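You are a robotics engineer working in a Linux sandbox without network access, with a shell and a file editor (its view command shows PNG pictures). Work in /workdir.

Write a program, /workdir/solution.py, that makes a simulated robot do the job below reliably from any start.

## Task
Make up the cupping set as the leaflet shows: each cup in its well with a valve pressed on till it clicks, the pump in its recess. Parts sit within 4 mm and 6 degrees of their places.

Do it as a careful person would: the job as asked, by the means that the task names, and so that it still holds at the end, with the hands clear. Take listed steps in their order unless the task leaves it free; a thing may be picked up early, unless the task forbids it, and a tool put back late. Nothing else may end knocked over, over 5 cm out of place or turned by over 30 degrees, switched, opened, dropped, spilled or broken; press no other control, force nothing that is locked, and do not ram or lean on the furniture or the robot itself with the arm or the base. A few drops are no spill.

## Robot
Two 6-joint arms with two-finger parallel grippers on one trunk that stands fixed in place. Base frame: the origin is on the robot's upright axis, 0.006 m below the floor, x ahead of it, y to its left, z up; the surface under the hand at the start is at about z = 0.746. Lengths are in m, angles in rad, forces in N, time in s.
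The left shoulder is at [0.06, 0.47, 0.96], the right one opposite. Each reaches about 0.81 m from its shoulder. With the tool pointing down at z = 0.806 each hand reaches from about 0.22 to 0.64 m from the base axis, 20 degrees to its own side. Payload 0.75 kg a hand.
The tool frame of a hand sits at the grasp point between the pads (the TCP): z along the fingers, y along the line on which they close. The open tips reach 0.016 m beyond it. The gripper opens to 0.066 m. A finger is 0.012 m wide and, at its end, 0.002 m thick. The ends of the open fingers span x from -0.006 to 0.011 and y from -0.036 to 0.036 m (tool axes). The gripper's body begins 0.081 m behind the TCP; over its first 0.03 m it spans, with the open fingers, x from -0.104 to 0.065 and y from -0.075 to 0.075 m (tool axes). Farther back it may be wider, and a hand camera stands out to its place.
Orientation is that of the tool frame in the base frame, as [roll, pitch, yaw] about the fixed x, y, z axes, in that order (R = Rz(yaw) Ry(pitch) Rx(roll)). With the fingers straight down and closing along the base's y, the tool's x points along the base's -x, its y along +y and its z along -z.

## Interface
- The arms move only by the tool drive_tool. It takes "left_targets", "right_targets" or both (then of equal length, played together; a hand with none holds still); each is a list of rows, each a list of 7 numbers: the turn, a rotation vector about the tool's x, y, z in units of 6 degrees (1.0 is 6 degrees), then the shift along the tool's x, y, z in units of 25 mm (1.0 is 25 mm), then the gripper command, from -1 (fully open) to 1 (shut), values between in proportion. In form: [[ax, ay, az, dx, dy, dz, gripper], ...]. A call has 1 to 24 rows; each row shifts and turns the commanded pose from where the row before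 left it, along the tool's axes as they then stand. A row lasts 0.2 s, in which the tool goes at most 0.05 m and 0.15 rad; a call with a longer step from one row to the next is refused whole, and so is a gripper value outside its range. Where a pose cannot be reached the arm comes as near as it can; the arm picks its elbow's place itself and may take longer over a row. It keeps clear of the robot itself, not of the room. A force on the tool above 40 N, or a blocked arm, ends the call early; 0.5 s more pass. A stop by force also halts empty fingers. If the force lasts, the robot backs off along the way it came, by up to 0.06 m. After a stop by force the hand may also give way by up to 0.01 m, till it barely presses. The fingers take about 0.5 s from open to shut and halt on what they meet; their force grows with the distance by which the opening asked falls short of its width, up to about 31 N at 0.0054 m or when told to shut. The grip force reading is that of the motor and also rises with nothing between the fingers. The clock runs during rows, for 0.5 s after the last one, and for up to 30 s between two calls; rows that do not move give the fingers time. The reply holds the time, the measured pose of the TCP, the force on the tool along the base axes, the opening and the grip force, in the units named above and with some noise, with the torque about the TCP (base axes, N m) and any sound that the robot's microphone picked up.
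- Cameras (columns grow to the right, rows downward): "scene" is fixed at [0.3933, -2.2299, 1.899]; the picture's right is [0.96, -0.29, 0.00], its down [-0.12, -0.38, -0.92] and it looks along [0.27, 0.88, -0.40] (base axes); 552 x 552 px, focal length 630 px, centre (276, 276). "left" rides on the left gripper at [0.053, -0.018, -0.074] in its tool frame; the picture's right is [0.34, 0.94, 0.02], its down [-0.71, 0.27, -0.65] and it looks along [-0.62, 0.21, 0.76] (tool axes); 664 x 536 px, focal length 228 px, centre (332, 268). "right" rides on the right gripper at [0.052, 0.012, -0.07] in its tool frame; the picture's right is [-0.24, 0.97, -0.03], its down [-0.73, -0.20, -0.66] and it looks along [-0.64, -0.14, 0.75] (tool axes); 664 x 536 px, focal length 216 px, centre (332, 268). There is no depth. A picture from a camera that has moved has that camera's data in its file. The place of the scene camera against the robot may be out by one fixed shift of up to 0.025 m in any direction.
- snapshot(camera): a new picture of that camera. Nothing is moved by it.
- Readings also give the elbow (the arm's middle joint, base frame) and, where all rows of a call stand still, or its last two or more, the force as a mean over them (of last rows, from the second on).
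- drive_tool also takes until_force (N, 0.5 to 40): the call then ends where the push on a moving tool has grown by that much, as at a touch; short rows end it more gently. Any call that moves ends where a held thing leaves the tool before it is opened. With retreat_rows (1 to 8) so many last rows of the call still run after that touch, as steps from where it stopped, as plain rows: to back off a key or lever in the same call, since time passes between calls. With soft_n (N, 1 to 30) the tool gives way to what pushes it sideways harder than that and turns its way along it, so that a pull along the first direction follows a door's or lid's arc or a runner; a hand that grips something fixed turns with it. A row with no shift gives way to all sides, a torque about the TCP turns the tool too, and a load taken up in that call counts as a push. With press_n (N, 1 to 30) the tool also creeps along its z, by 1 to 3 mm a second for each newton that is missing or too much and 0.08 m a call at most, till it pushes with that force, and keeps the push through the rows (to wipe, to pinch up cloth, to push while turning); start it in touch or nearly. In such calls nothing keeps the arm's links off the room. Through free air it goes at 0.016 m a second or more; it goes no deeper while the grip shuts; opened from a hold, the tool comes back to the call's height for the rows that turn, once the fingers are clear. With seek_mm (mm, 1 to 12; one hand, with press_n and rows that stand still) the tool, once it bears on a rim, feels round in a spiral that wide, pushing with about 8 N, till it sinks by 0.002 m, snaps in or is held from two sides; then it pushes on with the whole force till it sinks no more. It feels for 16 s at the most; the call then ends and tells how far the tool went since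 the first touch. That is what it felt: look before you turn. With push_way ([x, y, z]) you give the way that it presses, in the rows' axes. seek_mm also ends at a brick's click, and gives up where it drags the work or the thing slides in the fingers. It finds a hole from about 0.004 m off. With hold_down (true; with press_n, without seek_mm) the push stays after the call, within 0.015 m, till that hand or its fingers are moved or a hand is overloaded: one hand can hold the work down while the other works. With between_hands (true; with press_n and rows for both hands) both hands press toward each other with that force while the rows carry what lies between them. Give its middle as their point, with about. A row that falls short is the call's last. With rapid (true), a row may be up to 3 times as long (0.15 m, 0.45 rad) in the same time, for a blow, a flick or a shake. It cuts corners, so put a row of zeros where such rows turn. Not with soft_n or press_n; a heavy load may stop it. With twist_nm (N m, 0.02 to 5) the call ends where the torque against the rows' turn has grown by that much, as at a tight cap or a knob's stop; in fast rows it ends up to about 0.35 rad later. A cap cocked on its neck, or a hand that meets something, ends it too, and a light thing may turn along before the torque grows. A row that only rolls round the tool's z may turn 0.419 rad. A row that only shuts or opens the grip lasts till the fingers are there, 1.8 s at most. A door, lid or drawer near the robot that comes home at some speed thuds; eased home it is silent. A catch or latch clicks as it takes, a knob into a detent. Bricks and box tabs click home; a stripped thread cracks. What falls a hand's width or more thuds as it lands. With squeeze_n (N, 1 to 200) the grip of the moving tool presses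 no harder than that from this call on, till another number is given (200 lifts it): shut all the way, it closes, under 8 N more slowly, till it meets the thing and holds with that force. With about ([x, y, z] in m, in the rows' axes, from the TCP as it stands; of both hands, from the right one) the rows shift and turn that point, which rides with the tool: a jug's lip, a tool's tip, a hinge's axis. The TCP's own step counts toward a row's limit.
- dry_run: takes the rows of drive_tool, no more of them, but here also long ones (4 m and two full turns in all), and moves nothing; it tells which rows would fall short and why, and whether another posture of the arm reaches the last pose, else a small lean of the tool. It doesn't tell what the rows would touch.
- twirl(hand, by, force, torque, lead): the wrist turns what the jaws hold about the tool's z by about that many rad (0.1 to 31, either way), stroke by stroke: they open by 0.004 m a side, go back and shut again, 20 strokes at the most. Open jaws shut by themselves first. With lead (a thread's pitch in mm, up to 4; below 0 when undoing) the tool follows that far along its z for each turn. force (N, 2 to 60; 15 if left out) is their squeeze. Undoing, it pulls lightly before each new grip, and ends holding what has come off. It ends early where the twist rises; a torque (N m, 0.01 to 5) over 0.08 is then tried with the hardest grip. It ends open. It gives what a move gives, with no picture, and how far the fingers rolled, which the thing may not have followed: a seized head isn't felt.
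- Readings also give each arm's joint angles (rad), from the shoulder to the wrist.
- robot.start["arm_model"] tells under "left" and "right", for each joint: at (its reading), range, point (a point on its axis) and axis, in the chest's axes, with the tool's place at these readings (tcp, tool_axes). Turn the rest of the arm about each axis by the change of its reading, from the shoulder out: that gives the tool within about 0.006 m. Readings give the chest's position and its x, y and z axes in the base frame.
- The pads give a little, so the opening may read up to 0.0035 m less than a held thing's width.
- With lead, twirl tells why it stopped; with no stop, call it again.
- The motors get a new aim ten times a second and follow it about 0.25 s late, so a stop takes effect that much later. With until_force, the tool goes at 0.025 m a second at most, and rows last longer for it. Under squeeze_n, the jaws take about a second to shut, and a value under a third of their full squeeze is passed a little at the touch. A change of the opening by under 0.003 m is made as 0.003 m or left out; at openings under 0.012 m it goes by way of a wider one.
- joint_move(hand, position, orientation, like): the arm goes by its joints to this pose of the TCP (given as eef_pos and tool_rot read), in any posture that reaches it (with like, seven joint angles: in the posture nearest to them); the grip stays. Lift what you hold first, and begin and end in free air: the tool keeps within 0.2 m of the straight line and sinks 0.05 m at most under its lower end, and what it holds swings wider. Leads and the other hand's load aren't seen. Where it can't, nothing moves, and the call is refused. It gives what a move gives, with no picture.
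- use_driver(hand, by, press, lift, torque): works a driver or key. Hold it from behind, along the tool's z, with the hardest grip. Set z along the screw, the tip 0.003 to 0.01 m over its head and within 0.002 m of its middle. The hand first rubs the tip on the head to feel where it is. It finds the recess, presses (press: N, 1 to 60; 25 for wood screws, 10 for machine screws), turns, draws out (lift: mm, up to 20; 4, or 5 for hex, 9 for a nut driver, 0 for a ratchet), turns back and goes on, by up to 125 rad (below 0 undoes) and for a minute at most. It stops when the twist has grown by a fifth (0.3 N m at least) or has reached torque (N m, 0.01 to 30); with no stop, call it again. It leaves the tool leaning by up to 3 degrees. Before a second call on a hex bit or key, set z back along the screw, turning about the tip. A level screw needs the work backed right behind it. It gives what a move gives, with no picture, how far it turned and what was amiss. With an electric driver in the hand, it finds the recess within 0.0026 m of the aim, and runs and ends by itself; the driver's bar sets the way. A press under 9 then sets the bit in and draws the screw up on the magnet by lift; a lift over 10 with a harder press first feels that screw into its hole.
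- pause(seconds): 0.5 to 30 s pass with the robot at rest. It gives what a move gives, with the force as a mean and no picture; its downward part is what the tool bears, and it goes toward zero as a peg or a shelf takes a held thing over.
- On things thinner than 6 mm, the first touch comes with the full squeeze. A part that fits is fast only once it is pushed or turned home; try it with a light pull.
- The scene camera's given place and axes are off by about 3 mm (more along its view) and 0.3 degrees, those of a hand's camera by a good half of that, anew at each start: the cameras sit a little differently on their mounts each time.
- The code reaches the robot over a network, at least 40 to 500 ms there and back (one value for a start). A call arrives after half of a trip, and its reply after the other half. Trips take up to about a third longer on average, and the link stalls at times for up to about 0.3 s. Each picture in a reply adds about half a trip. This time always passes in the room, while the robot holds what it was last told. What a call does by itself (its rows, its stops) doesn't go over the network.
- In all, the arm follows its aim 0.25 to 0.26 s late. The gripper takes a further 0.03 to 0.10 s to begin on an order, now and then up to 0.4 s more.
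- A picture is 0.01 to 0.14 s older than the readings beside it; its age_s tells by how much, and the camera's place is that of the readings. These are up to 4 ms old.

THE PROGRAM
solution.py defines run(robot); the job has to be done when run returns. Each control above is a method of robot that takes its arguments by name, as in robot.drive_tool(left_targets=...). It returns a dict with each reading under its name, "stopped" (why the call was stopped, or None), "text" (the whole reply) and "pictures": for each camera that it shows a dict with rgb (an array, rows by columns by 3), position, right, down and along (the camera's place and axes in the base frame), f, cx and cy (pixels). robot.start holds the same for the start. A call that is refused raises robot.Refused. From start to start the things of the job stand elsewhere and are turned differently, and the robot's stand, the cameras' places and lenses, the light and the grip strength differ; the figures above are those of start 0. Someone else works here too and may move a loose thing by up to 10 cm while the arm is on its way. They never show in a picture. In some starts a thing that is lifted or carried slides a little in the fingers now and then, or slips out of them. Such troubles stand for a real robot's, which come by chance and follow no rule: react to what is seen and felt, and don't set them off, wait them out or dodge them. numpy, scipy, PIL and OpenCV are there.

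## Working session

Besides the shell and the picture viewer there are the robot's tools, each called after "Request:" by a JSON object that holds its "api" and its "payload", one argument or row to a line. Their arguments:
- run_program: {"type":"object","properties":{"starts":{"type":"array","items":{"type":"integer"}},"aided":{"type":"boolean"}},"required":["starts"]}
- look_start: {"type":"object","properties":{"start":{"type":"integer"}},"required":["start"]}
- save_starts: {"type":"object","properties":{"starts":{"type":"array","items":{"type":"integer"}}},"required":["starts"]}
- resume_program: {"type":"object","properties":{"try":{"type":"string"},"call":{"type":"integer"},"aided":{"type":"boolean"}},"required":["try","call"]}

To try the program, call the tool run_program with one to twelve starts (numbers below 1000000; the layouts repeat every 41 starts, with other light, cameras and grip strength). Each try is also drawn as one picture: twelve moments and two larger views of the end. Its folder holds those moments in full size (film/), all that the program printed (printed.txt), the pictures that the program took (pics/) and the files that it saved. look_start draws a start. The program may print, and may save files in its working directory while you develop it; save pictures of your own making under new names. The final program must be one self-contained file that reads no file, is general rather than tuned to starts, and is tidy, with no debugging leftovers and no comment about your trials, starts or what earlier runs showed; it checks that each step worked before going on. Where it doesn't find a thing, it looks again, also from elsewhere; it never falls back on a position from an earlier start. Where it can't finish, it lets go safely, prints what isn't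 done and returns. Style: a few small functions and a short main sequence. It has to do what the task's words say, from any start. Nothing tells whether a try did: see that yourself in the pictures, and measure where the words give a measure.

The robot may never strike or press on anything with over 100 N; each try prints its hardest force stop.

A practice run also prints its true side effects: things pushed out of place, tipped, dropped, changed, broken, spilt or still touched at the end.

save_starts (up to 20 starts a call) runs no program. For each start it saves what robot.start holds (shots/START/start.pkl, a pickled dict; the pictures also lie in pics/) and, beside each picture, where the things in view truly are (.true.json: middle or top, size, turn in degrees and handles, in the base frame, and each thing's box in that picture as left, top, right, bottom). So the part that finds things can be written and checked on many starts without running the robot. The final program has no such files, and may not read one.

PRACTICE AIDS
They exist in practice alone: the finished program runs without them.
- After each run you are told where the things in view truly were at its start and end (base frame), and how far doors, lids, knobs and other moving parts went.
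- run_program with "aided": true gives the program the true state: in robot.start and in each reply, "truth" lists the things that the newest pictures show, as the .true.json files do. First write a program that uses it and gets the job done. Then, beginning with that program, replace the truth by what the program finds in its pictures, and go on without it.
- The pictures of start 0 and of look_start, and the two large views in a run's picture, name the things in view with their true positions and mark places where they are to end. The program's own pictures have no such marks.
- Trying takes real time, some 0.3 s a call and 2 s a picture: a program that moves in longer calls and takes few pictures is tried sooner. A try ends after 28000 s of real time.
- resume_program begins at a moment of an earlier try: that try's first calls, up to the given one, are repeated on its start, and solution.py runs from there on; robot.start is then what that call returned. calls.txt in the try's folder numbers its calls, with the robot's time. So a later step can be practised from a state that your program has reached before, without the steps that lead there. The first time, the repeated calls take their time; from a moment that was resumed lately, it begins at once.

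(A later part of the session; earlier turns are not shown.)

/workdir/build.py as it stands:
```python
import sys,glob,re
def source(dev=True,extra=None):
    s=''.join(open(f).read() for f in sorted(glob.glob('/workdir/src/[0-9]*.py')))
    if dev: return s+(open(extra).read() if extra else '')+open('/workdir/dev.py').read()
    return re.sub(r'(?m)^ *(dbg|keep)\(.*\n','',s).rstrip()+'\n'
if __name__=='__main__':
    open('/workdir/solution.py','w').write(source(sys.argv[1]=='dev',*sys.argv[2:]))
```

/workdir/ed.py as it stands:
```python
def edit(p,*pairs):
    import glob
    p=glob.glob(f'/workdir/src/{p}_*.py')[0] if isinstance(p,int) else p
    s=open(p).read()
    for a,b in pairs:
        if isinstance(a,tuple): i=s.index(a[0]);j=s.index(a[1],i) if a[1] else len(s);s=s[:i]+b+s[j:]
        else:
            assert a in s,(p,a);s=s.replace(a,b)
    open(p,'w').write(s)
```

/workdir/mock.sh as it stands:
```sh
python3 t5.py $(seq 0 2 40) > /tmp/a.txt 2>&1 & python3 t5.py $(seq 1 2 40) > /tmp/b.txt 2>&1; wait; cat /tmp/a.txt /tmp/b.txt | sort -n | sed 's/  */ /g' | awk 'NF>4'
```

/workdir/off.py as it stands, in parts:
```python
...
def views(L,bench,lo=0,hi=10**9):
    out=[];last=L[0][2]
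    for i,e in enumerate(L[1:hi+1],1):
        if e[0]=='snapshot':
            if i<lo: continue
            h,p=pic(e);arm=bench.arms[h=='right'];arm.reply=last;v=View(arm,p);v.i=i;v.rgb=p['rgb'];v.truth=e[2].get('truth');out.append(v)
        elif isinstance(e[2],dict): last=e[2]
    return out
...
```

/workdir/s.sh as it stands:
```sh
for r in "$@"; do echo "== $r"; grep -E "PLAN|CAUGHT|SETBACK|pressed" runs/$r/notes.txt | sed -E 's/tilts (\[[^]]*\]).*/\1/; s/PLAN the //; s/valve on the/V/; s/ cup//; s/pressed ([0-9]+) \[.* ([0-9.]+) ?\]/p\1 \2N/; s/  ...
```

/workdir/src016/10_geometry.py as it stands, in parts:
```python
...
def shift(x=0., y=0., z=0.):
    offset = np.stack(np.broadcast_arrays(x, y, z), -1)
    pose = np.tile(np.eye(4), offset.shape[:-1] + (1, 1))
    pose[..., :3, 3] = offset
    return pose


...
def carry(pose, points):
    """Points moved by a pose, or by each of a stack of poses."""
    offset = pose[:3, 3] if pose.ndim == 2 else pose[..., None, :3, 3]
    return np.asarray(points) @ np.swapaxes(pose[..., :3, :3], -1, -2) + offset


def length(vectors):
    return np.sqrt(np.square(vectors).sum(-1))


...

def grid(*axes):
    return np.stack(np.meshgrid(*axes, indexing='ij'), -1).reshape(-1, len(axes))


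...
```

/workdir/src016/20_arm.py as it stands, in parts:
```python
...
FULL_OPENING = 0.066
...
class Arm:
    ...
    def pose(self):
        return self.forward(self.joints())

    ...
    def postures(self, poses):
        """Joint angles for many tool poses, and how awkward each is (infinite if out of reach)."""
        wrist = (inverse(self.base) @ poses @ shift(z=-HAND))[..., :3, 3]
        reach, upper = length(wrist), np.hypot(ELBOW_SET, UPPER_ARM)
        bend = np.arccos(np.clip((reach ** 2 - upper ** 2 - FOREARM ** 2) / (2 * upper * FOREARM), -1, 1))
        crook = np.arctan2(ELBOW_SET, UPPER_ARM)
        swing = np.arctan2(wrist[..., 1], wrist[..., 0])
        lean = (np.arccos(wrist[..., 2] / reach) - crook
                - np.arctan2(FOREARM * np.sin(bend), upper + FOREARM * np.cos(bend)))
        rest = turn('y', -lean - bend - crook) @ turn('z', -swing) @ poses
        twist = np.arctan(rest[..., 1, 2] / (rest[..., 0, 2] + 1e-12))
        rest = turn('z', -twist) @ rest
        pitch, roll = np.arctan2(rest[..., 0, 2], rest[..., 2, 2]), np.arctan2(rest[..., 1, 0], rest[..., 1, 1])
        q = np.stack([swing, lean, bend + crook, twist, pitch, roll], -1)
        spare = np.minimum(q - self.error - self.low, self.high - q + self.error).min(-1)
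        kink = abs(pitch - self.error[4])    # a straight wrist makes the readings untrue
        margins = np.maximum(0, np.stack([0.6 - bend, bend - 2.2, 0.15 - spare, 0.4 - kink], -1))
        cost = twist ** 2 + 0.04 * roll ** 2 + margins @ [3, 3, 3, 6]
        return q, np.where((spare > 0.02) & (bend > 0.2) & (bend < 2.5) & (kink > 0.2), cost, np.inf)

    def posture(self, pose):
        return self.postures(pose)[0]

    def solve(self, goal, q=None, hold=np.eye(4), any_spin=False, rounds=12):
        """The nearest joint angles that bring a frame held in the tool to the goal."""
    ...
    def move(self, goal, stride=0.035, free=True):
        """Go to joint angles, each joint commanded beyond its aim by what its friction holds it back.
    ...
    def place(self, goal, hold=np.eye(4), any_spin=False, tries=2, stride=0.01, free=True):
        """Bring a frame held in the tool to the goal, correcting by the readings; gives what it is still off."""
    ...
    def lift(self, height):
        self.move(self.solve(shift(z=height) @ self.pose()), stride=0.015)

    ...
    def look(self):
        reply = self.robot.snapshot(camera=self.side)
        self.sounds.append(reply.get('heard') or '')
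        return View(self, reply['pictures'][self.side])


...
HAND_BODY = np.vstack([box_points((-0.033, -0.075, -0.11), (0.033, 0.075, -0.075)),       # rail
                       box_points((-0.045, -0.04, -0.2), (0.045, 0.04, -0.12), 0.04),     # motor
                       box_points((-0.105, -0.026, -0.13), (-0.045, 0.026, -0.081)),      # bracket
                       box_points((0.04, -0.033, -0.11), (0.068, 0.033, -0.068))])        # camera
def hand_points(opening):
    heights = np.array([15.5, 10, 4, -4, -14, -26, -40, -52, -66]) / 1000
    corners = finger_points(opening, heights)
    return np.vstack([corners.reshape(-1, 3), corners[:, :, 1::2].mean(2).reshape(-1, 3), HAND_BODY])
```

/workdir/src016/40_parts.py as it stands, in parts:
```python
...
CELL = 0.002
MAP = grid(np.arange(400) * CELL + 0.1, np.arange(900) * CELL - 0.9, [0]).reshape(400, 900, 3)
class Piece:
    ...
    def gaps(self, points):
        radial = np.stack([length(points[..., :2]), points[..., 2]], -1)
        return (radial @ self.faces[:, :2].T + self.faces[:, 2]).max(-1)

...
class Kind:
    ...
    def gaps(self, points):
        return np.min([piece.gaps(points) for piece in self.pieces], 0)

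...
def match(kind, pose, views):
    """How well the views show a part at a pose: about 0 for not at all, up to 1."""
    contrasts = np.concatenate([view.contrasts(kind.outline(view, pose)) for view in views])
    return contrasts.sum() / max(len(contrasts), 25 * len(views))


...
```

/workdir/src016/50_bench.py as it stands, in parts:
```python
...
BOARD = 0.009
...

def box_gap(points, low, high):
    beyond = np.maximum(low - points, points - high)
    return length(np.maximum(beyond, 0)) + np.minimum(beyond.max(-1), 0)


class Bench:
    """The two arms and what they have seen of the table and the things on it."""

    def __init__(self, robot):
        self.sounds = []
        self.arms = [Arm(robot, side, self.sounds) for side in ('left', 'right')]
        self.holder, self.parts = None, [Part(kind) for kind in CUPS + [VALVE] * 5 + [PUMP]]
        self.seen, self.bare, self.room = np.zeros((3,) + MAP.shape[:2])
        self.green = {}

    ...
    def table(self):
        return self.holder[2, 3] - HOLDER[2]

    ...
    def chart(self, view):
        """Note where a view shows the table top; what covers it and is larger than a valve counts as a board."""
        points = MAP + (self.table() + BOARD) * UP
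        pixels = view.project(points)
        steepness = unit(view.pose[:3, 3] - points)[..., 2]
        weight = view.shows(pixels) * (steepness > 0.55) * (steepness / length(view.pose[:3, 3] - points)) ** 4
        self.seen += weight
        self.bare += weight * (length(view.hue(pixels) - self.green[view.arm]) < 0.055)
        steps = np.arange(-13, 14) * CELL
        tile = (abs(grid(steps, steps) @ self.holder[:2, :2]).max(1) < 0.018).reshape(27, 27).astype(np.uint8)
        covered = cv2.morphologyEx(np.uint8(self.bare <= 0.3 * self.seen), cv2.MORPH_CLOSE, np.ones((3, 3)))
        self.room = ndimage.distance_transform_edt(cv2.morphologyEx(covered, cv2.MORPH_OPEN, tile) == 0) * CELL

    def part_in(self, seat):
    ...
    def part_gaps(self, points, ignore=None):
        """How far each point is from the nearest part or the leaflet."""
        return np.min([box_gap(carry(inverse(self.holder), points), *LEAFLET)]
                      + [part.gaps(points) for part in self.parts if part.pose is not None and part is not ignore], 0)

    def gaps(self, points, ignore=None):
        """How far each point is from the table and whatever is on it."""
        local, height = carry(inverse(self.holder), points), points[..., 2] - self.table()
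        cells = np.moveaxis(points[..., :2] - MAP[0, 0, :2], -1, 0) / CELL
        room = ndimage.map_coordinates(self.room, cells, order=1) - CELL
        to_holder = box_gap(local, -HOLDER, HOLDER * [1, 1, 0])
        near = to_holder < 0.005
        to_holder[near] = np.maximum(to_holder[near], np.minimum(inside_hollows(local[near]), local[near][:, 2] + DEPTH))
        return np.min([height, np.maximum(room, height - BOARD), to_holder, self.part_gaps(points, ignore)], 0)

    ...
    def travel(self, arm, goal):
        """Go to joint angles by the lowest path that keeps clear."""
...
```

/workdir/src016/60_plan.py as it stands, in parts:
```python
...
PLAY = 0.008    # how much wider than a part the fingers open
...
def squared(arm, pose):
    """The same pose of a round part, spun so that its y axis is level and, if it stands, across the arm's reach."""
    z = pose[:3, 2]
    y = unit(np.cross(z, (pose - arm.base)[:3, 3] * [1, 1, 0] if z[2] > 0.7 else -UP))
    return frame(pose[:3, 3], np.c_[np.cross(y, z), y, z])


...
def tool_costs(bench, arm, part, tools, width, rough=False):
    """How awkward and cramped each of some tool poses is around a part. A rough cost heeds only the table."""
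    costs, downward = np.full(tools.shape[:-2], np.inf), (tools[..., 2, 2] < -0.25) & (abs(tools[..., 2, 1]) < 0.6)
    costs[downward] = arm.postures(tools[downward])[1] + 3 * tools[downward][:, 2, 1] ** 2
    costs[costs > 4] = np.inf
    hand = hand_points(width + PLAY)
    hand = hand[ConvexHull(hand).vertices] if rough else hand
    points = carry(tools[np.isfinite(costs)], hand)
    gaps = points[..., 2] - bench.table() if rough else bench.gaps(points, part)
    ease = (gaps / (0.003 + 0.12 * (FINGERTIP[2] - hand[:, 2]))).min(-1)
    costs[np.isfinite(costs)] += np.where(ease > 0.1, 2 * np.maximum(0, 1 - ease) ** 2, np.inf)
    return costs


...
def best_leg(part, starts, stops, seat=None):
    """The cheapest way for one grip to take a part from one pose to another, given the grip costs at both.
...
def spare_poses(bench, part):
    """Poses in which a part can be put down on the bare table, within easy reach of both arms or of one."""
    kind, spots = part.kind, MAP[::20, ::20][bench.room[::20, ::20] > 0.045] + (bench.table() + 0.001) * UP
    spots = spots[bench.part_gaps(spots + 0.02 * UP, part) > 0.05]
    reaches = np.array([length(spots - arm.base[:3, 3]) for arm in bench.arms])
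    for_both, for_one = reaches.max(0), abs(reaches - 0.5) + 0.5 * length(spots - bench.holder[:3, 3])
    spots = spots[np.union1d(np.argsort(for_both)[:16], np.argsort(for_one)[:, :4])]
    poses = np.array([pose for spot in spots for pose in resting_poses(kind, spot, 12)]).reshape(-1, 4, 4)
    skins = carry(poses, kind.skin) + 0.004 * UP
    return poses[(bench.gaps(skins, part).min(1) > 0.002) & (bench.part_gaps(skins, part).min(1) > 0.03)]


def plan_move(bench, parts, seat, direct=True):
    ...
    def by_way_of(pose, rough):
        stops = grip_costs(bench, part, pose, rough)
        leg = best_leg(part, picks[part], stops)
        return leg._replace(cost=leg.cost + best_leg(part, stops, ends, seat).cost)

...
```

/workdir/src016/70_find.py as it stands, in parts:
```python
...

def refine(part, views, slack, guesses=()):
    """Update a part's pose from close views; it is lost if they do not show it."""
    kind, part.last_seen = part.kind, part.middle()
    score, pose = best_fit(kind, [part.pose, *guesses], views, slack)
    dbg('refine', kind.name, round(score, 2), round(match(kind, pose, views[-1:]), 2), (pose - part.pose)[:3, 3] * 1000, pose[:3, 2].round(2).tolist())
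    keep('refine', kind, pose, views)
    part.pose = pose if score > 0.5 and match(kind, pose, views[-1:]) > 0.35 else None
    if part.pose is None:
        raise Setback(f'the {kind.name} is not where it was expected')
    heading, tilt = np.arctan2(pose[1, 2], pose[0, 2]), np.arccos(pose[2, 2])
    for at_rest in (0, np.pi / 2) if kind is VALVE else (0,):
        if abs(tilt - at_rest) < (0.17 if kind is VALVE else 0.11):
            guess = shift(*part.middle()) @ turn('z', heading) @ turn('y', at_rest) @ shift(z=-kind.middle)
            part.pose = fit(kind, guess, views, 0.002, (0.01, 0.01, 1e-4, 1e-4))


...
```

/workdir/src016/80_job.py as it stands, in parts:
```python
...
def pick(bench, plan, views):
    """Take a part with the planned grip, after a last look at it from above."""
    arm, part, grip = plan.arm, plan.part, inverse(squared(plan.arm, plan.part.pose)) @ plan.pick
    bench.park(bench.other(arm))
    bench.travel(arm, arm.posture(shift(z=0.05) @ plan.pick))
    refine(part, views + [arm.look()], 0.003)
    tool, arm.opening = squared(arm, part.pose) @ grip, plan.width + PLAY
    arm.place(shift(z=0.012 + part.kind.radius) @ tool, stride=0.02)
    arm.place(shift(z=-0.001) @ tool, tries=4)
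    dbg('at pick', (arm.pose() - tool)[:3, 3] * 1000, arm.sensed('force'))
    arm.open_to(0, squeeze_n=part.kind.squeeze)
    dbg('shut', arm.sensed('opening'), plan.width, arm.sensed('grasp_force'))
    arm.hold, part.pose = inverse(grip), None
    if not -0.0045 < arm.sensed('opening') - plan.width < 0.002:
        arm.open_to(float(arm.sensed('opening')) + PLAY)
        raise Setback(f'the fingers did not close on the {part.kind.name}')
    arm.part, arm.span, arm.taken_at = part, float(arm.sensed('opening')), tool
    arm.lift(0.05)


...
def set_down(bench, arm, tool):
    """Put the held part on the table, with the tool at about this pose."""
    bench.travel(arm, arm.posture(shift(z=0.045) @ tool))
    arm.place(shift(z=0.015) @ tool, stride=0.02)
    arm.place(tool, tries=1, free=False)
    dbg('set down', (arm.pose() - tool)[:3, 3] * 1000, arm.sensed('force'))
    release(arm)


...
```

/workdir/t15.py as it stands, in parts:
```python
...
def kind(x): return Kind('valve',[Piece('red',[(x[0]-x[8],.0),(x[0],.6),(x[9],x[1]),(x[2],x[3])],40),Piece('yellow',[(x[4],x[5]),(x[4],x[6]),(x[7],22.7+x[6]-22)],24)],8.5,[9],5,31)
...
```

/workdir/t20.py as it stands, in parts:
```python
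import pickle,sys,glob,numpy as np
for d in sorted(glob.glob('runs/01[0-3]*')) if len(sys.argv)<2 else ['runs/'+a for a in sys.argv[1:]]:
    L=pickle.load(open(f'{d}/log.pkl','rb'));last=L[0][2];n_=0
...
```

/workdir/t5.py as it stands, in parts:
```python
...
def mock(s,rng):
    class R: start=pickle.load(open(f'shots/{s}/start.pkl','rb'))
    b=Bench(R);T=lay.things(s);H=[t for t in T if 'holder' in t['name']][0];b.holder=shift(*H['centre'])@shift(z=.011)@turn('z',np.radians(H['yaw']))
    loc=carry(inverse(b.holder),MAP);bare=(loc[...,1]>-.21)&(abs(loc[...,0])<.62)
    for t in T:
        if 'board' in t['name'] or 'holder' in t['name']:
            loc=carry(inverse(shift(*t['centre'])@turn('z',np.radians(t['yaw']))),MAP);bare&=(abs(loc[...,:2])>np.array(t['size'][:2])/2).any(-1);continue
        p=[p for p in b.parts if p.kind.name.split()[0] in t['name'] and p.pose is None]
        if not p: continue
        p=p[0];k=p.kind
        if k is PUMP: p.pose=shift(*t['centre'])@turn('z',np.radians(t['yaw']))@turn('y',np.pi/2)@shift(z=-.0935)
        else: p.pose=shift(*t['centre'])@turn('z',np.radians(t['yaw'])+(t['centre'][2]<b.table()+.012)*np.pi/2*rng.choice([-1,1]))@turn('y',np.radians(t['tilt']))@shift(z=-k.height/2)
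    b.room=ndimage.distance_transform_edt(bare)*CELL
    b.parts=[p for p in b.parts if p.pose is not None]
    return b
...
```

View /tmp/m.png

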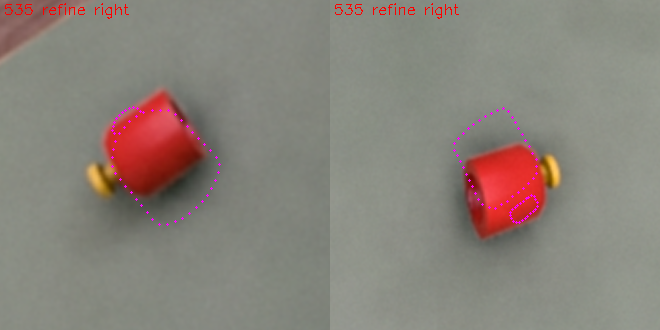

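```bash
cd /workdir && cat > e_.py <<'E'
from ed import edit
edit(10,("def grid(*axes):",'''def box_gap(points, low, high):
    beyond = np.maximum(low - points, points - high)
    return length(np.maximum(beyond, 0)) + np.minimum(beyond.max(-1), 0)


def grid(*axes):'''))
edit(20,("        self.move(self.solve(shift(z=height) @ self.pose()), stride=0.015)","        self.move(self.solve(raised(self.pose(), height)), stride=0.015)"),
("        return q, np.where((spare > 0.02) & (bend > 0.2) & (bend < 2.5) & (kink > 0.2), cost, np.inf)","        return q, np.where((spare > 0.02) & (lean > -0.8) & (bend > 0.2) & (bend < 2.5) & (kink > 0.2), cost, np.inf)"),
("""mean(2).reshape(-1, 3), HAND_BODY])

""","""mean(2).reshape(-1, 3), HAND_BODY])


TRUNK = np.array([[[-1, -1, 0], [0.172, 0.61, 0.866]],        # the left half of the slab that bears the arms
                  [[-1, 0.36, 0], [0.172, 0.58, 0.895]],      # the left arm's foot
                  [[-1, 0.405, 0], [0.125, 0.535, 1.02]]])    # the left shoulder


def trunk_gaps(points):
    return np.min([box_gap(np.where([0, 1, 0], abs(points), points), *box) for box in TRUNK], 0)


def raised(tool, height):
    \"\"\"A tool pose raised by some height, and taken as far from the trunk as the open hand needs.\"\"\"
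    tool = shift(z=height) @ tool
    return shift(max(0, 0.012 - trunk_gaps(carry(tool, hand_points(FULL_OPENING))).min())) @ tool


"""))
edit(50,(("def box_gap(","class Bench"),""),
("How far each point is from the table and whatever is on it.","How far each point is from the robot's trunk, the table and whatever is on it."),
("        return np.min([height, np.maximum(room, height - BOARD), to_holder, self.part_gaps(points, ignore)], 0)",
"        to_board = np.maximum(room, height - BOARD)\n        return np.min([trunk_gaps(points), height, to_board, to_holder, self.part_gaps(points, ignore)], 0)"),
("""        cells = np.moveaxis(points[..., :2] - MAP[0, 0, :2], -1, 0) / CELL
        room = ndimage.map_coordinates(self.room, cells, order=1) - CELL
""",""),("np.maximum(room, height - BOARD)","np.maximum(read_map(self.room, points) - CELL, height - BOARD)"),
("class Bench:",'''def read_map(layer, points):
    return ndimage.map_coordinates(layer, np.moveaxis(points[..., :2] - MAP[0, 0, :2], -1, 0) / CELL, order=1)


class Bench:'''),
("        self.seen, self.bare, self.room = np.zeros((3,) + MAP.shape[:2])\n","""        self.seen, self.bare = np.zeros((2,) + MAP.shape[:2])
        self.room, self.inland = np.zeros((2,) + MAP.shape[:2])    # how far it is to a board or an edge; to an edge
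"""),
("        self.room = ndimage.distance_transform_edt(cv2.morphologyEx(covered, cv2.MORPH_OPEN, tile) == 0) * CELL\n",
"""        free = cv2.morphologyEx(covered, cv2.MORPH_OPEN, tile) == 0
        self.room = ndimage.distance_transform_edt(free) * CELL
        self.inland = ndimage.distance_transform_edt(ndimage.binary_fill_holes(free)) * CELL
"""))
edit(60,("        return leg._replace(cost=leg.cost + best_leg(part, stops, ends, seat).cost)",
"""        risk = 15 * max(0, 0.09 - read_map(bench.inland, pose[None, :3, 3])[0])
        return leg._replace(cost=leg.cost + risk + best_leg(part, stops, ends, seat).cost)"""),
("A rough cost heeds only the table.","A rough cost heeds only table and trunk."),
("    gaps = points[..., 2] - bench.table() if rough else bench.gaps(points, part)","    gaps = np.minimum(points[..., 2] - bench.table(), trunk_gaps(points)) if rough else bench.gaps(points, part)"),
("MAP[::20, ::20][bench.room[::20, ::20] > 0.045]","MAP[::17, ::17][bench.room[::17, ::17] > 0.04]"))
edit(70,("    part.pose = pose if score > 0.5 and match(kind, pose, views[-1:]) > 0.35 else None","    part.pose = pose if score > 0.5 and (not fresh or match(kind, pose, [fresh]) > 0.35) else None"),
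("def refine(part, views, slack, guesses=()):","def refine(part, views, slack, guesses=(), fresh=None):"),
("it is lost if they do not show it.","it is lost if they, or a fresh one among them, do not show it."))
edit(80,("    bench.travel(arm, arm.posture(shift(z=0.05) @ plan.pick))\n    refine(part, views + [arm.look()], 0.003)\n","    bench.travel(arm, arm.posture(raised(plan.pick, 0.05)))\n    view = arm.look()\n    refine(part, views + [view], 0.003, fresh=view)\n"),
("    tool, arm.opening = squared(arm, part.pose) @ grip, plan.width + PLAY\n    arm.place(shift(z=0.012 + part.kind.radius) @ tool, stride=0.02)","    tool, arm.opening = squared(arm, part.pose) @ grip, plan.width + PLAY\n    arm.place(raised(tool, 0.012 + part.kind.radius), stride=0.02)"),
("arm.posture(shift(z=0.045) @ tool)","arm.posture(raised(tool, 0.045))"))
edit('t5.py',("    b.room=ndimage.distance_transform_edt(bare)*CELL\n","    bare&=MAP[...,0]>.18;b.room=ndimage.distance_transform_edt(bare)*CELL;b.inland=ndimage.distance_transform_edt(ndimage.binary_fill_holes(bare))*CELL\n"))
E
python3 e_.py && python3 build.py dev && time bash mock.sh
```

```text
Still running in the background as job /tmp/bash_jobs.1000/af9850083d0a (pid 5214).
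```

```bash
cat /tmp/bash_jobs.1000/af9850083d0a/stdout /tmp/bash_jobs.1000/af9850083d0a/stderr | cut -c1-220
```

```text
1 30 16 moves/11 pu_r*ASIDE 1.3 d0.47
2 26 14 moves/11 va_r* 3.8 d0.39
5 44 17 moves/11 va_r* 3.1 d0.24 | pu_r*ASIDE 0.9 d0.37 va_r* 4.1 d0.41
8 30 15 moves/11 va_r* 3.5 d0.33
10 33 17 moves/10 va_r* 3.3 d0.36 | pu_r*ASIDE 1.4 d0.49 va_r* 4.6 d0.53
12 44 14 moves/11 pu_r*ASIDE 1.1 d0.51!!!!!
13 21 15 moves/11 va_r* 4.2 d0.64
17 21 15 moves/11 va_r* 3.9 d0.45 | pu_r 2.9 d0.59
22 27 14 moves/11 va_r* 2.7 d0.26
23 19 12 moves/11 sll 2.9 d0.14 | va_r* 5.2 d0.50
24 35 16 moves/11 va_r* 3.2 d0.18
25 32 17 moves/11 va_r* 3.6 d0.35
27 23 14 moves/11 me_l* 3.8 d0.17
29 42 14 moves/11 va_r* 2.8 d0.64 | va_r* 4.3 d0.68 | pu_r*ASIDE 1.1 d0.63!!!!!
31 20 13 moves/10 va_r* 3.2 d0.37
34 47 16 moves/11 pu_r*ASIDE 1.1 d0.41 va_r* 4.1 d0.32
35 44 17 moves/11 va_r* 2.7 d0.33
37 41 16 moves/11 va_r* 4.2 d0.53 | pu_r*ASIDE 0.9 d0.42 va_r* 5.3 d0.31

real	10m55.223s
user	19m47.997s
sys	0m4.188s
```

```bash
cd /workdir && cat > e_.py <<'E'
from ed import edit
edit(60,("    ease = (gaps / (0.003","    ease = ((gaps + 0.0007 * min(part.failures, 5)) / (0.003"),
(('    """How awkward and cramped each','    costs, downward'),'''    """How awkward and cramped each of some tool poses is around a part.

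    A rough cost heeds only the table and the trunk. After failures with the part, tighter poses will do.
    """
'''))
E
python3 e_.py && python3 build.py dev && (python3 t5.py 12 & python3 t5.py 29; wait)
```

```text
12 37 16 moves/11  pu_r*ASIDE 1.1 d0.51! va_r* 4.3 d0.50 va_l 3.5 d0.42
29 43 14 moves/11  va_r* 2.8 d0.64 | va_r* 4.3 d0.68 | pu_r*ASIDE 1.1 d0.63!!!!!
```

Request:
{"api": "run_program", "payload": {
  "starts": [64,68,53,70,2,20,24,34],
  "aided": true
}}

```text
start 64: the program ran to its end; ended at 1488 s after 694 calls; force stops 2, the hardest at 54 N; side effects: none; picture: runs/018_start64/film.png
truly, at the start (base frame, m): cupping holder middle [0.371, 0.081, 0.758], turned -77.0 degrees; broad vacuum cup middle [0.319, 0.396, 0.788], turned 124.0 degrees; large vacuum cup middle [0.231, 0.356, 0.788], turned -76.0 degrees; medium vacuum cup middle [0.283, 0.468, 0.788], turned 57.0 degrees; small vacuum cup middle [0.251, 0.274, 0.788], turned -76.0 degrees; slim vacuum cup middle [0.192, 0.433, 0.788], turned -167.0 degrees; hand pump middle [0.511, -0.362, 0.771], turned 83.0 degrees; red valve middle [0.393, -0.308, 0.765], turned -20.0 degrees; red valve middle [0.389, -0.09, 0.756], turned 73.0 degrees; red valve middle [0.339, -0.301, 0.756], turned -151.0 degrees; red valve middle [0.35, -0.363, 0.756], turned 126.0 degrees; red valve middle [0.47, -0.209, 0.765], turned -35.0 degrees; valve board middle [0.422, -0.247, 0.752], turned -78.0 degrees; vacuum cup board middle [0.275, 0.365, 0.752], turned -76.0 degrees; cupping set leaflet middle [0.68, 0.178, 0.88], turned -77.0 degrees
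truly, at the end (base frame, m): cupping holder middle [0.371, 0.085, 0.758], turned -77.0 degrees; broad vacuum cup middle [0.386, 0.206, 0.787], turned 106.0 degrees; large vacuum cup middle [0.401, 0.139, 0.787], turned -96.0 degrees; medium vacuum cup middle [0.416, 0.075, 0.787], turned -32.0 degrees; small vacuum cup middle [0.427, 0.019, 0.787], turned 10.0 degrees; slim vacuum cup middle [0.438, -0.029, 0.787], turned -49.0 degrees; hand pump middle [0.328, 0.073, 0.77], turned -77.0 degrees; red valve middle [0.416, 0.075, 0.822], turned -106.0 degrees; red valve middle [0.438, -0.029, 0.822], turned 90.0 degrees; red valve middle [0.386, 0.206, 0.822], turned -177.0 degrees; red valve middle [0.401, 0.139, 0.822], turned 88.0 degrees; red valve middle [0.427, 0.019, 0.822], turned -110.0 degrees; vacuum cup board middle [0.275, 0.365, 0.752], turned -76.0 degrees; valve board middle [0.422, -0.247, 0.752], turned -78.0 degrees
Setback: the left arm stalled.
Setback: the left arm stalled.
Setback: the left arm stalled.
Setback: the left arm stalled.
Setback: the left arm stalled.
Setback: stopped in row 5 (right hand): the force on the tool passed its limit at 40 N (the readings are from after the stop); the commanded pose is now the measured one.
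Setback: stopped in row 1 (right hand): the force on the tool passed its limit at 54 N (the readings are from after the stop); the commanded pose is now the measured one.
Setback: the valve is not where it was expected.
The set is made up.
cpu 185 calls 695

start 68: the program ran to its end; ended at 1266 s after 558 calls; force stops 0; side effects: none; picture: runs/018_start68/film.png
truly, at the start (base frame, m): cupping holder middle [0.432, -0.003, 0.754], turned -82.0 degrees; broad vacuum cup middle [0.431, 0.255, 0.784], turned -103.0 degrees; large vacuum cup middle [0.316, 0.316, 0.784], turned -82.0 degrees; medium vacuum cup middle [0.217, 0.397, 0.764], turned 87.0 degrees; small vacuum cup middle [0.328, 0.233, 0.784], turned -82.0 degrees; slim vacuum cup middle [0.299, 0.385, 0.784], turned 148.0 degrees; hand pump middle [0.494, -0.308, 0.767], turned -74.0 degrees; red valve middle [0.4, -0.378, 0.761], turned 155.0 degrees; red valve middle [0.403, -0.262, 0.763], turned 99.0 degrees; red valve middle [0.397, -0.322, 0.761], turned 37.0 degrees; red valve middle [0.482, -0.417, 0.761], turned -123.0 degrees; red valve middle [0.436, -0.459, 0.752], turned -62.0 degrees; valve board middle [0.458, -0.302, 0.748], turned -81.0 degrees; vacuum cup board middle [0.36, 0.32, 0.748], turned -82.0 degrees; cupping set leaflet middle [0.7, 0.085, 0.876], turned -93.0 degrees
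truly, at the end (base frame, m): cupping holder middle [0.432, -0.003, 0.754], turned -82.0 degrees; broad vacuum cup middle [0.456, 0.117, 0.783], turned -115.0 degrees; large vacuum cup middle [0.467, 0.047, 0.783], turned -97.0 degrees; medium vacuum cup middle [0.475, -0.016, 0.783], turned -103.0 degrees; small vacuum cup middle [0.482, -0.071, 0.783], turned 97.0 degrees; slim vacuum cup middle [0.488, -0.123, 0.783], turned 55.0 degrees; hand pump middle [0.389, -0.011, 0.766], turned -82.0 degrees; red valve middle [0.456, 0.117, 0.817], turned -178.0 degrees; red valve middle [0.475, -0.016, 0.817], turned 136.0 degrees; red valve middle [0.467, 0.047, 0.817], turned -128.0 degrees; red valve middle [0.482, -0.071, 0.817], turned -143.0 degrees; red valve middle [0.488, -0.123, 0.817], turned -35.0 degrees; vacuum cup board middle [0.36, 0.32, 0.748], turned -82.0 degrees; valve board middle [0.458, -0.302, 0.748], turned -81.0 degrees
The set is made up.
cpu 99 calls 559

start 53: the program ran to its end; ended at 1245 s after 635 calls; force stops 0; side effects: none; picture: runs/018_start53/film.png
truly, at the start (base frame, m): cupping holder middle [0.506, 0.072, 0.758], turned -89.0 degrees; broad vacuum cup middle [0.501, 0.363, 0.788], turned -31.0 degrees; large vacuum cup middle [0.446, 0.42, 0.788], turned -83.0 degrees; medium vacuum cup middle [0.507, 0.451, 0.788], turned -156.0 degrees; small vacuum cup middle [0.522, 0.272, 0.788], turned 179.0 degrees; slim vacuum cup middle [0.423, 0.481, 0.788], turned -33.0 degrees; hand pump middle [0.513, -0.244, 0.771], turned -80.0 degrees; red valve middle [0.445, -0.144, 0.767], turned 92.0 degrees; red valve middle [0.446, -0.192, 0.767], turned 92.0 degrees; red valve middle [0.555,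 -0.123, 0.764], turned -170.0 degrees; vacuum cup board middle [0.475, 0.386, 0.751], turned -88.0 degrees; valve board middle [0.496, -0.238, 0.751], turned -88.0 degrees
truly, at the end (base frame, m): cupping holder middle [0.512, 0.072, 0.758], turned -89.0 degrees; broad vacuum cup middle [0.549, 0.187, 0.787], turned -45.0 degrees; large vacuum cup middle [0.55, 0.118, 0.787], turned -109.0 degrees; medium vacuum cup middle [0.552, 0.054, 0.787], turned 146.0 degrees; small vacuum cup middle [0.553, -0.004, 0.787], turned 36.0 degrees; slim vacuum cup middle [0.553, -0.056, 0.787], turned -99.0 degrees; hand pump middle [0.467, 0.069, 0.77], turned -89.0 degrees; red valve middle [0.553, -0.056, 0.821], turned 81.0 degrees; red valve middle [0.553, -0.004, 0.821], turned -40.0 degrees; red valve middle [0.549, 0.187, 0.821], turned 142.0 degrees; red valve middle [0.55, 0.118, 0.821], turned 134.0 degrees; red valve middle [0.552, 0.054, 0.821], turned -65.0 degrees; vacuum cup board middle [0.475, 0.386, 0.751], turned -88.0 degrees; valve board middle [0.495, -0.237, 0.751], turned -88.0 degrees
The set is made up.
cpu 96 calls 636

start 70: the program ran to its end; ended at 1238 s after 627 calls; force stops 0; side effects: none; picture: runs/018_start70/film.png
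truly, at the start (base frame, m): cupping holder middle [0.528, 0.178, 0.745], turned -77.0 degrees; broad vacuum cup middle [0.513, 0.446, 0.775], turned -26.0 degrees; large vacuum cup middle [0.415, 0.466, 0.775], turned -81.0 degrees; medium vacuum cup middle [0.473, 0.531, 0.775], turned -71.0 degrees; small vacuum cup middle [0.428, 0.383, 0.775], turned -81.0 degrees; slim vacuum cup middle [0.375, 0.557, 0.775], turned -45.0 degrees; hand pump middle [0.629, -0.215, 0.758], turned 159.0 degrees; red valve middle [0.609, -0.062, 0.752], turned -27.0 degrees; red valve middle [0.534, -0.006, 0.745], turned 98.0 degrees; red valve middle [0.517, -0.19, 0.752], turned -169.0 degrees; red valve middle [0.593, -0.232, 0.752], turned -60.0 degrees; red valve middle [0.581, -0.09, 0.752], turned -21.0 degrees; valve board middle [0.573, -0.141, 0.739], turned -74.0 degrees; vacuum cup board middle [0.46, 0.471, 0.739], turned -81.0 degrees
truly, at the end (base frame, m): cupping holder middle [0.528, 0.179, 0.745], turned -77.0 degrees; broad vacuum cup middle [0.542, 0.299, 0.774], turned -41.0 degrees; large vacuum cup middle [0.558, 0.232, 0.774], turned -106.0 degrees; medium vacuum cup middle [0.57, 0.17, 0.774], turned -109.0 degrees; small vacuum cup middle [0.583, 0.113, 0.774], turned 37.0 degrees; slim vacuum cup middle [0.596, 0.063, 0.774], turned 63.0 degrees; hand pump middle [0.486, 0.168, 0.757], turned -77.0 degrees; red valve middle [0.558, 0.232, 0.808], turned 139.0 degrees; red valve middle [0.596, 0.063, 0.808], turned 126.0 degrees; red valve middle [0.583, 0.113, 0.808], turned 150.0 degrees; red valve middle [0.542, 0.299, 0.808], turned 175.0 degrees; red valve middle [0.57, 0.17, 0.808], turned 106.0 degrees; vacuum cup board middle [0.46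, 0.471, 0.739], turned -81.0 degrees
The set is made up.
cpu 110 calls 628

start 2: the program ran to its end; ended at 1402 s after 616 calls; force stops 0; side effects: none; picture: runs/018_start2/film.png
truly, at the start (base frame, m): cupping holder middle [0.374, 0.158, 0.76], turned -80.0 degrees; broad vacuum cup middle [0.333, 0.425, 0.79], turned 45.0 degrees; large vacuum cup middle [0.234, 0.44, 0.79], turned -75.0 degrees; medium vacuum cup middle [0.269, 0.525, 0.79], turned -150.0 degrees; small vacuum cup middle [0.331, 0.562, 0.79], turned -70.0 degrees; slim vacuum cup middle [0.213, 0.525, 0.79], turned -4.0 degrees; hand pump middle [0.474, -0.125, 0.773], turned 121.0 degrees; red valve middle [0.397, -0.286, 0.758], turned 62.0 degrees; red valve middle [0.381, -0.164, 0.767], turned 89.0 degrees; red valve middle [0.381, -0.202, 0.767], turned 80.0 degrees; red valve middle [0.439, -0.199, 0.767], turned -20.0 degrees; red valve middle [0.526, -0.252, 0.758], turned 10.0 degrees; valve board middle [0.439, -0.143, 0.754], turned -72.0 degrees; vacuum cup board middle [0.278, 0.449, 0.754], turned -75.0 degrees; cupping set leaflet middle [0.649, 0.226, 0.882], turned -95.0 degrees
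truly, at the end (base frame, m): cupping holder middle [0.373, 0.159, 0.76], turned -80.0 degrees; broad vacuum cup middle [0.394, 0.278, 0.789], turned 24.0 degrees; large vacuum cup middle [0.405, 0.209, 0.789], turned -127.0 degrees; medium vacuum cup middle [0.417, 0.149, 0.789], turned 159.0 degrees; small vacuum cup middle [0.427, 0.091, 0.789], turned -134.0 degrees; slim vacuum cup middle [0.434, 0.04, 0.789], turned 121.0 degrees; hand pump middle [0.33, 0.15, 0.772], turned -81.0 degrees; red valve middle [0.394, 0.278, 0.823], turned -91.0 degrees; red valve middle [0.427, 0.091, 0.823], turned -74.0 degrees; red valve middle [0.434, 0.04, 0.823], turned -113.0 degrees; red valve middle [0.417, 0.149, 0.823], turned 136.0 degrees; red valve middle [0.405, 0.209, 0.823], turned 135.0 degrees; vacuum cup board middle [0.278, 0.449, 0.754], turned -75.0 degrees; cupping set leaflet middle [0.649, 0.226, 0.882], turned -95.0 degrees
Setback: the medium cup is not where it was expected.
Setback: the valve is not where it was expected.
The set is made up.
cpu 125 calls 617

start 20: the program ran to its end; ended at 1643 s after 655 calls; force stops 0; side effects: none; picture: runs/018_start20/film.png
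truly, at the start (base frame, m): cupping holder middle [0.384, 0.02, 0.756], turned -76.0 degrees; broad vacuum cup middle [0.359, 0.291, 0.786], turned 80.0 degrees; large vacuum cup middle [0.307, 0.359, 0.786], turned 7.0 degrees; medium vacuum cup middle [0.241, 0.394, 0.786], turned -122.0 degrees; small vacuum cup middle [0.264, 0.23, 0.786], turned -76.0 degrees; slim vacuum cup middle [0.202, 0.393, 0.786], turned 45.0 degrees; hand pump middle [0.487, -0.308, 0.769], turned 98.0 degrees; red valve middle [0.38, -0.226, 0.765], turned 106.0 degrees; red valve middle [0.368, -0.453, 0.754], turned -11.0 degrees; red valve middle [0.447, -0.404, 0.763], turned -132.0 degrees; red valve middle [0.457, -0.185, 0.763], turned 108.0 degrees; red valve middle [0.408, -0.357, 0.763], turned -33.0 degrees; valve board middle [0.452, -0.305, 0.75], turned -74.0 degrees; vacuum cup board middle [0.287, 0.32, 0.75], turned -76.0 degrees; cupping set leaflet middle [0.634, 0.097, 0.878], turned -57.0 degrees
truly, at the end (base frame, m): cupping holder middle [0.384, 0.02, 0.756], turned -76.0 degrees; broad vacuum cup middle [0.396, 0.142, 0.785], turned 68.0 degrees; large vacuum cup middle [0.413, 0.074, 0.785], turned -17.0 degrees; medium vacuum cup middle [0.427, 0.012, 0.785], turned -19.0 degrees; small vacuum cup middle [0.441, -0.042, 0.785], turned 120.0 degrees; slim vacuum cup middle [0.455, -0.091, 0.785], turned 151.0 degrees; hand pump middle [0.343, 0.009, 0.768], turned -76.0 degrees; red valve middle [0.427, 0.012, 0.82], turned 102.0 degrees; red valve middle [0.455, -0.091, 0.82], turned 26.0 degrees; red valve middle [0.396, 0.142, 0.82], turned -133.0 degrees; red valve middle [0.413, 0.074, 0.82], turned -118.0 degrees; red valve middle [0.441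, -0.042, 0.82], turned -144.0 degrees; valve board middle [0.452, -0.305, 0.75], turned -74.0 degrees
The set is made up.
cpu 169 calls 656

start 24: the program ran to its end; ended at 1773 s after 780 calls; force stops 5, the hardest at 48 N; side effects: none; picture: runs/018_start24/film.png
truly, at the start (base frame, m): cupping holder middle [0.393, -0.114, 0.752], turned -96.0 degrees; broad vacuum cup middle [0.446, 0.152, 0.783], turned 105.0 degrees; large vacuum cup middle [0.362, 0.197, 0.783], turned -84.0 degrees; medium vacuum cup middle [0.452, 0.276, 0.783], turned -37.0 degrees; small vacuum cup middle [0.371, 0.114, 0.783], turned -84.0 degrees; slim vacuum cup middle [0.33, 0.259, 0.783], turned 29.0 degrees; hand pump middle [0.366, -0.395, 0.765], turned 69.0 degrees; red valve middle [0.301, -0.304, 0.761], turned 85.0 degrees; red valve middle [0.296, -0.352, 0.761], turned 85.0 degrees; red valve middle [0.315, -0.415, 0.759], turned 35.0 degrees; red valve middle [0.242, -0.467, 0.75], turned -127.0 degrees; red valve middle [0.341, -0.575, 0.75], turned 14.0 degrees; vacuum cup board middle [0.407, 0.2, 0.746], turned -84.0 degrees; valve board middle [0.339, -0.404, 0.746], turned -95.0 degrees; cupping set leaflet middle [0.642, -0.226, 0.874], turned -98.0 degrees
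truly, at the end (base frame, m): cupping holder middle [0.393, -0.114, 0.752], turned -96.0 degrees; broad vacuum cup middle [0.445, -0.003, 0.782], turned 94.0 degrees; large vacuum cup middle [0.437, -0.073, 0.782], turned 32.0 degrees; medium vacuum cup middle [0.43, -0.134, 0.782], turned -112.0 degrees; small vacuum cup middle [0.426, -0.194, 0.782], turned 111.0 degrees; slim vacuum cup middle [0.422, -0.243, 0.782], turned -42.0 degrees; hand pump middle [0.35, -0.11, 0.765], turned -96.0 degrees; red valve middle [0.445, -0.003, 0.816], turned -30.0 degrees; red valve middle [0.437, -0.073, 0.816], turned 122.0 degrees; red valve middle [0.43, -0.134, 0.816], turned -140.0 degrees; red valve middle [0.422, -0.243, 0.816], turned -172.0 degrees; red valve middle [0.426, -0.194, 0.816], turned -22.0 degrees; valve board middle [0.34, -0.404, 0.746], turned -95.0 degrees; vacuum cup board middle [0.407, 0.2, 0.746], turned -84.0 degrees; cupping set leaflet middle [0.642, -0.226, 0.874], turned -98.0 degrees
Setback: there is no way to grip the valve.
Setback: stopped in row 4 (right hand): the force on the tool passed its limit at 41 N (the readings are from after the stop); the commanded pose is now the measured one.
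Setback: stopped in row 4 (right hand): the force on the tool passed its limit at 48 N (the readings are from after the stop); the commanded pose is now the measured one.
Setback: stopped in row 2 (right hand): the force on the tool passed its limit at 45 N (the readings are from after the stop); the commanded pose is now the measured one.
Setback: stopped in row 5 (right hand): the force on the tool passed its limit at 42 N (the readings are from after the stop); the commanded pose is now the measured one.
Setback: stopped in row 5 (right hand): the force on the tool passed its limit at 42 N (the readings are from after the stop); the commanded pose is now the measured one.
Setback: the right arm stalled.
The set is made up.
cpu 232 calls 781

start 34: the program ran to its end; ended at 1108 s after 572 calls; force stops 0; side effects: none; picture: runs/018_start34/film.png
truly, at the start (base frame, m): cupping holder middle [0.405, 0.079, 0.754], turned -85.0 degrees; broad vacuum cup middle [0.394, 0.357, 0.784], turned -73.0 degrees; large vacuum cup middle [0.31, 0.396, 0.784], turned -85.0 degrees; medium vacuum cup middle [0.388, 0.475, 0.784], turned 8.0 degrees; small vacuum cup middle [0.317, 0.313, 0.784], turned -85.0 degrees; slim vacuum cup middle [0.298, 0.474, 0.784], turned 60.0 degrees; hand pump middle [0.413, -0.262, 0.767], turned 88.0 degrees; red valve middle [0.366, -0.133, 0.763], turned 87.0 degrees; red valve middle [0.34, -0.232, 0.76], turned 165.0 degrees; red valve middle [0.359, -0.307, 0.76], turned -108.0 degrees; red valve middle [0.444, -0.348, 0.76], turned 121.0 degrees; red valve middle [0.361, -0.363, 0.751], turned -100.0 degrees; vacuum cup board middle [0.355, 0.398, 0.747], turned -85.0 degrees; valve board middle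 [0.409, -0.232, 0.747], turned -93.0 degrees; cupping set leaflet middle [0.701, 0.131, 0.875], turned -77.0 degrees
truly, at the end (base frame, m): cupping holder middle [0.405, 0.079, 0.754], turned -85.0 degrees; broad vacuum cup middle [0.434, 0.196, 0.783], turned -90.0 degrees; large vacuum cup middle [0.44, 0.128, 0.783], turned -111.0 degrees; medium vacuum cup middle [0.447, 0.064, 0.783], turned -39.0 degrees; small vacuum cup middle [0.451, 0.007, 0.783], turned -103.0 degrees; slim vacuum cup middle [0.455, -0.044, 0.783], turned 146.0 degrees; hand pump middle [0.362, 0.074, 0.766], turned -85.0 degrees; red valve middle [0.455, -0.044, 0.817], turned 86.0 degrees; red valve middle [0.451, 0.007, 0.817], turned -145.0 degrees; red valve middle [0.447, 0.064, 0.817], turned 119.0 degrees; red valve middle [0.44, 0.128, 0.817], turned 127.0 degrees; red valve middle [0.434, 0.196, 0.817], turned -171.0 degrees; vacuum cup board middle [0.355, 0.398, 0.747], turned -85.0 degrees; valve board middle [0.409, -0.232, 0.747], turned -93.0 degrees
The set is made up.
cpu 98 calls 573
```

```bash
cd /workdir; rm -rf src016; cp -r src src018; ls runs/018_start64; bash s.sh 018_start64 018_start24 018_start53 | sed -E 's/stopped in row [0-9]+ \([a-z]+ hand\): the force on the tool passed its limit at ([0-9]+) N[^;]*; the commanded pose is now the measured one/FORCE \1/g' | cut -c1-1700; python3 t20.py 018_start64 018_start24 | sed 's/hand out of reach, approached as far as the arm can//; s/runs.018_//' | cut -c1-210
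```

```text
calls.txt
film
film.png
log.pkl
notes.txt
pics
printed.txt
solution.py
== 018_start64
[52] slim 2.72 left relay [-35, -35];[59] SETBACK the left arm stalled;[66] slim 2.13 left [-35, -35];[70] SETBACK the left arm stalled;[78] small 0.22 left [7, 7];[111] medium 0.24 left [-14, -14];[144] large 0.3 left [-21, -21];[180] broad 0.08 left [0, 0];[199] CAUGHT;[216] slim 1.15 left relay [-35, -35];[219] SETBACK the left arm stalled;[226] slim 1.15 left relay [-35, -35];[229] SETBACK the left arm stalled;[236] slim 1.08 left relay [-35, -35];[239] SETBACK the left arm stalled;[248] V small 0.8 right [-20, 70];[280] p5 17.5N True;[293] V medium 1.34 right relay [1, 1];[312] V medium 0.84 right [-20, 70];[342] p5 15.5N True;[355] V large 1.3 right relay [1, 1];[377] V large 1.03 left [-34, 56];[401] CAUGHT;[414] p4 14.8N True;[426] V broad 4.1 right relay [0, 0];[448] V broad 1.51 left [-20, 70];[479] p6 18.4N True;[493] pump 1.11 right [-7, -6];[533] slim 1.08 left relay [-35, -35];[560] slim 0.01 right [14, 14];[580] CAUGHT;[598] V slim 4.45 right relay [21, -18];[605] SETBACK FORCE 40;[613] V slim 3.87 right relay [27, -21];[622] SETBACK FORCE 54;[630] SETBACK the valve is not where it was expected;[642] V slim 1.27 right [-29, 63];[666] CAUGHT;[681] p6 19.5N True;

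== 018_start24
[53] broad 0.01 left [21, 21];[84] large 0.43 left [28, 28];[119] medium 0.56 left relay [0, 0];[143] medium 0.05 right [7, 7];[176] small 0.35 right [28, 28];[212] slim 0.55 left relay [0, 0];[235] slim 0.04 right [7, 7];[267] V broad 0.34 right [14, 14];[295] p4 10.6N True;[308] V large 0.14 right [-7, -7];[329] CAUGHT;[335] CAUGHT;[355] p11 14.3N True;[370] V medium 0.94 right relay [-6, -6];[391] V medium 1.85 right relay [1, 1];[408] V medium 2.07 right relay [1, 1];[429] V medium 2.03 left relay [-1, -1];[451] V medium 2.12 right [-20, 70];[481] p6 18.2N True;[494] V small 3.8 right relay [1, 1];[511] V small 6.02 right relay [1, 1];[529] V small 1.82 right [-20, 70];[550] CAUGHT;[555] CAUGHT;[568] p5 17.N True;[581] V slim inf left [109, -161];[581] SETBACK there is no way to grip the valve;[587] V slim 2.95 right relay [-31, -29];[593] SETBACK FORCE 41;[601] V slim 3.29 right relay [-18, -15];[608] SETBACK FORCE 48;[615] V slim 2.27 right relay [-15, -15];[622] SETBACK FORCE 45;[629] V slim 3.15 right relay [-13, -8];[634] SETBACK FORCE 42;[642] pump 0.46 right [-1, -1];[682] V slim 2.57 right relay [-24, -22];[688] SETBACK FORCE 42;[695] V slim 2.33 right relay [-15, -15];[715] V slim 1.74 right [-29, 63];[721] SETBACK the right arm stalled;[730] V slim 1.42 right [-22, 70];[766] p7 18.8N True;

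== 018_start53
[47] small 0.45 left [35, 35];[83] slim 0.5 left relay [-21, -21];[107] slim 0.0 right [28, 28];[126] CAUGHT;[132] CAUGHT;[142] CAUGHT;[160] medium 0.16 left [21, 21];[200] large 0.01 left [14, 14];[232] broad 0.01 left [14, 14];[263] V small 0.4 right [35, 35];[295] p5 12.9N True;[308] V slim 0.03 right [21, 21];[339] p5 13.2N True;[353] V medium 0.83 right [-20, 70];[376] CAUGHT;[393] p6 19.6N True;[407] V large 0.96 right relay [13, 13];[430] V large 0.83 left [-20, 70];[453] CAUGHT;[466] p4 13.1N True;[480] V broad 2.1 right relay [-24, -22];[507] V broad 1.34 left [-20, 70];[532] CAUGHT;[538] CAUGHT;[543] CAUGHT;[548] CAUGHT;[554] CAUGHT;[570] p8 21.1N True;[582] pump 0.88 right relay [-2, -1];[601] pump 0.3 left [1, 1];

start64 59 8 [0.031, 0.171, 0.0, 2.45, 0.161, 1.122, 0.119] [0.031, 0.253, 0.0, 2.471, 0.171, 1.028, 0.099] None ["left : row 5 (row 5: the arm would meet the robot's body; short by 0.004 m and 0.0 rad)"]
start64 70 8 [0.03, 0.168, 0.0, 2.45, 0.162, 1.126, 0.119] [0.031, 0.25, 0.0, 2.47, 0.173, 1.033, 0.098] None ["left : row 5 (row 5: the arm would meet the robot's body; short by 0.004 m and 0.0 rad)"]
start64 219 5 [0.187, 0.098, 0.0, 2.436, 0.044, 1.223, 0.01] [0.188, 0.126, 0.0, 2.44, 0.044, 1.19, 0.01] None ["left : row 2 (row 2: the arm would meet the robot's body; short by 0.004 m and 0.0 rad)"]
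start64 229 5 [0.187, 0.096, 0.0, 2.429, 0.042, 1.241, 0.017] [0.197, 0.154, 0.0, 2.438, 0.044, 1.169, 0.01] None ["left : row 4 (row 4: the arm would meet the robot's body; short by 0.004 m and 0.0 rad)"]
start64 239 5 [0.19, 0.096, 0.0, 2.433, 0.038, 1.23, 0.014] [0.19, 0.105, 0.0, 2.435, 0.04, 1.215, 0.014] None ["left : row 2 (row 2: the arm would meet the robot's body; short by 0.009 m and 0.0 rad)"]
start64 605 5 [0.733, 0.822, 0.0, 1.3, 0.332, 1.115, -0.84] [0.733, 0.826, 0.0, 1.297, 0.33, 1.114, -0.84] stopped in row 5 (right hand): the force on the tool passed its limit at 40 N (the readings are from af
start64 622 3 [0.693, 0.759, 0.0, 1.468, 0.532, 0.932, -1.047] [0.703, 0.773, 0.0, 1.475, 0.539, 0.941, -1.044] stopped in row 1 (right hand): the force on the tool passed its limit at 54 N (the readings are fr
start64 crossings 12
start24 593 5 [-0.325, 0.382, 0.0, 2.45, 0.377, 0.785, -0.037] [-0.325, 0.382, 0.0, 2.45, 0.375, 0.785, -0.019] stopped in row 4 (right hand): the force on the tool passed its limit at 41 N (the readings are fr
start24 608 5 [-0.274, 0.223, 0.0, 2.613, 0.463, 0.525, -0.063] [-0.278, 0.222, 0.0, 2.616, 0.468, 0.524, -0.073] stopped in row 4 (right hand): the force on the tool passed its limit at 48 N (the readings are 
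start24 622 5 [-0.124, 0.241, 0.0, 2.566, 0.19, 0.557, 0.337] [-0.122, 0.239, 0.0, 2.566, 0.187, 0.559, 0.344] stopped in row 2 (right hand): the force on the tool passed its limit at 45 N (the readings are fro
start24 634 5 [0.075, 0.229, 0.0, 2.567, -0.129, 0.548, 0.834] [0.073, 0.227, 0.0, 2.567, -0.127, 0.548, 0.827] stopped in row 5 (right hand): the force on the tool passed its limit at 42 N (the readings are fr
start24 688 5 [-0.054, 0.337, 0.0, 2.426, 0.045, 0.775, 0.583] [-0.052, 0.337, 0.0, 2.426, 0.044, 0.778, 0.578] stopped in row 5 (right hand): the force on the tool passed its limit at 42 N (the readings are fr
start24 721 7 [1.241, 0.998, 0.0, 0.997, -0.309, 1.559, -0.81] [1.244, 1.004, 0.0, 1.009, -0.302, 1.541, -0.803] None ["right : row 3 (row 3: the arm would meet the robot's body; short by 0.008 m and 0.0 rad)"]
start24 crossings 16
```

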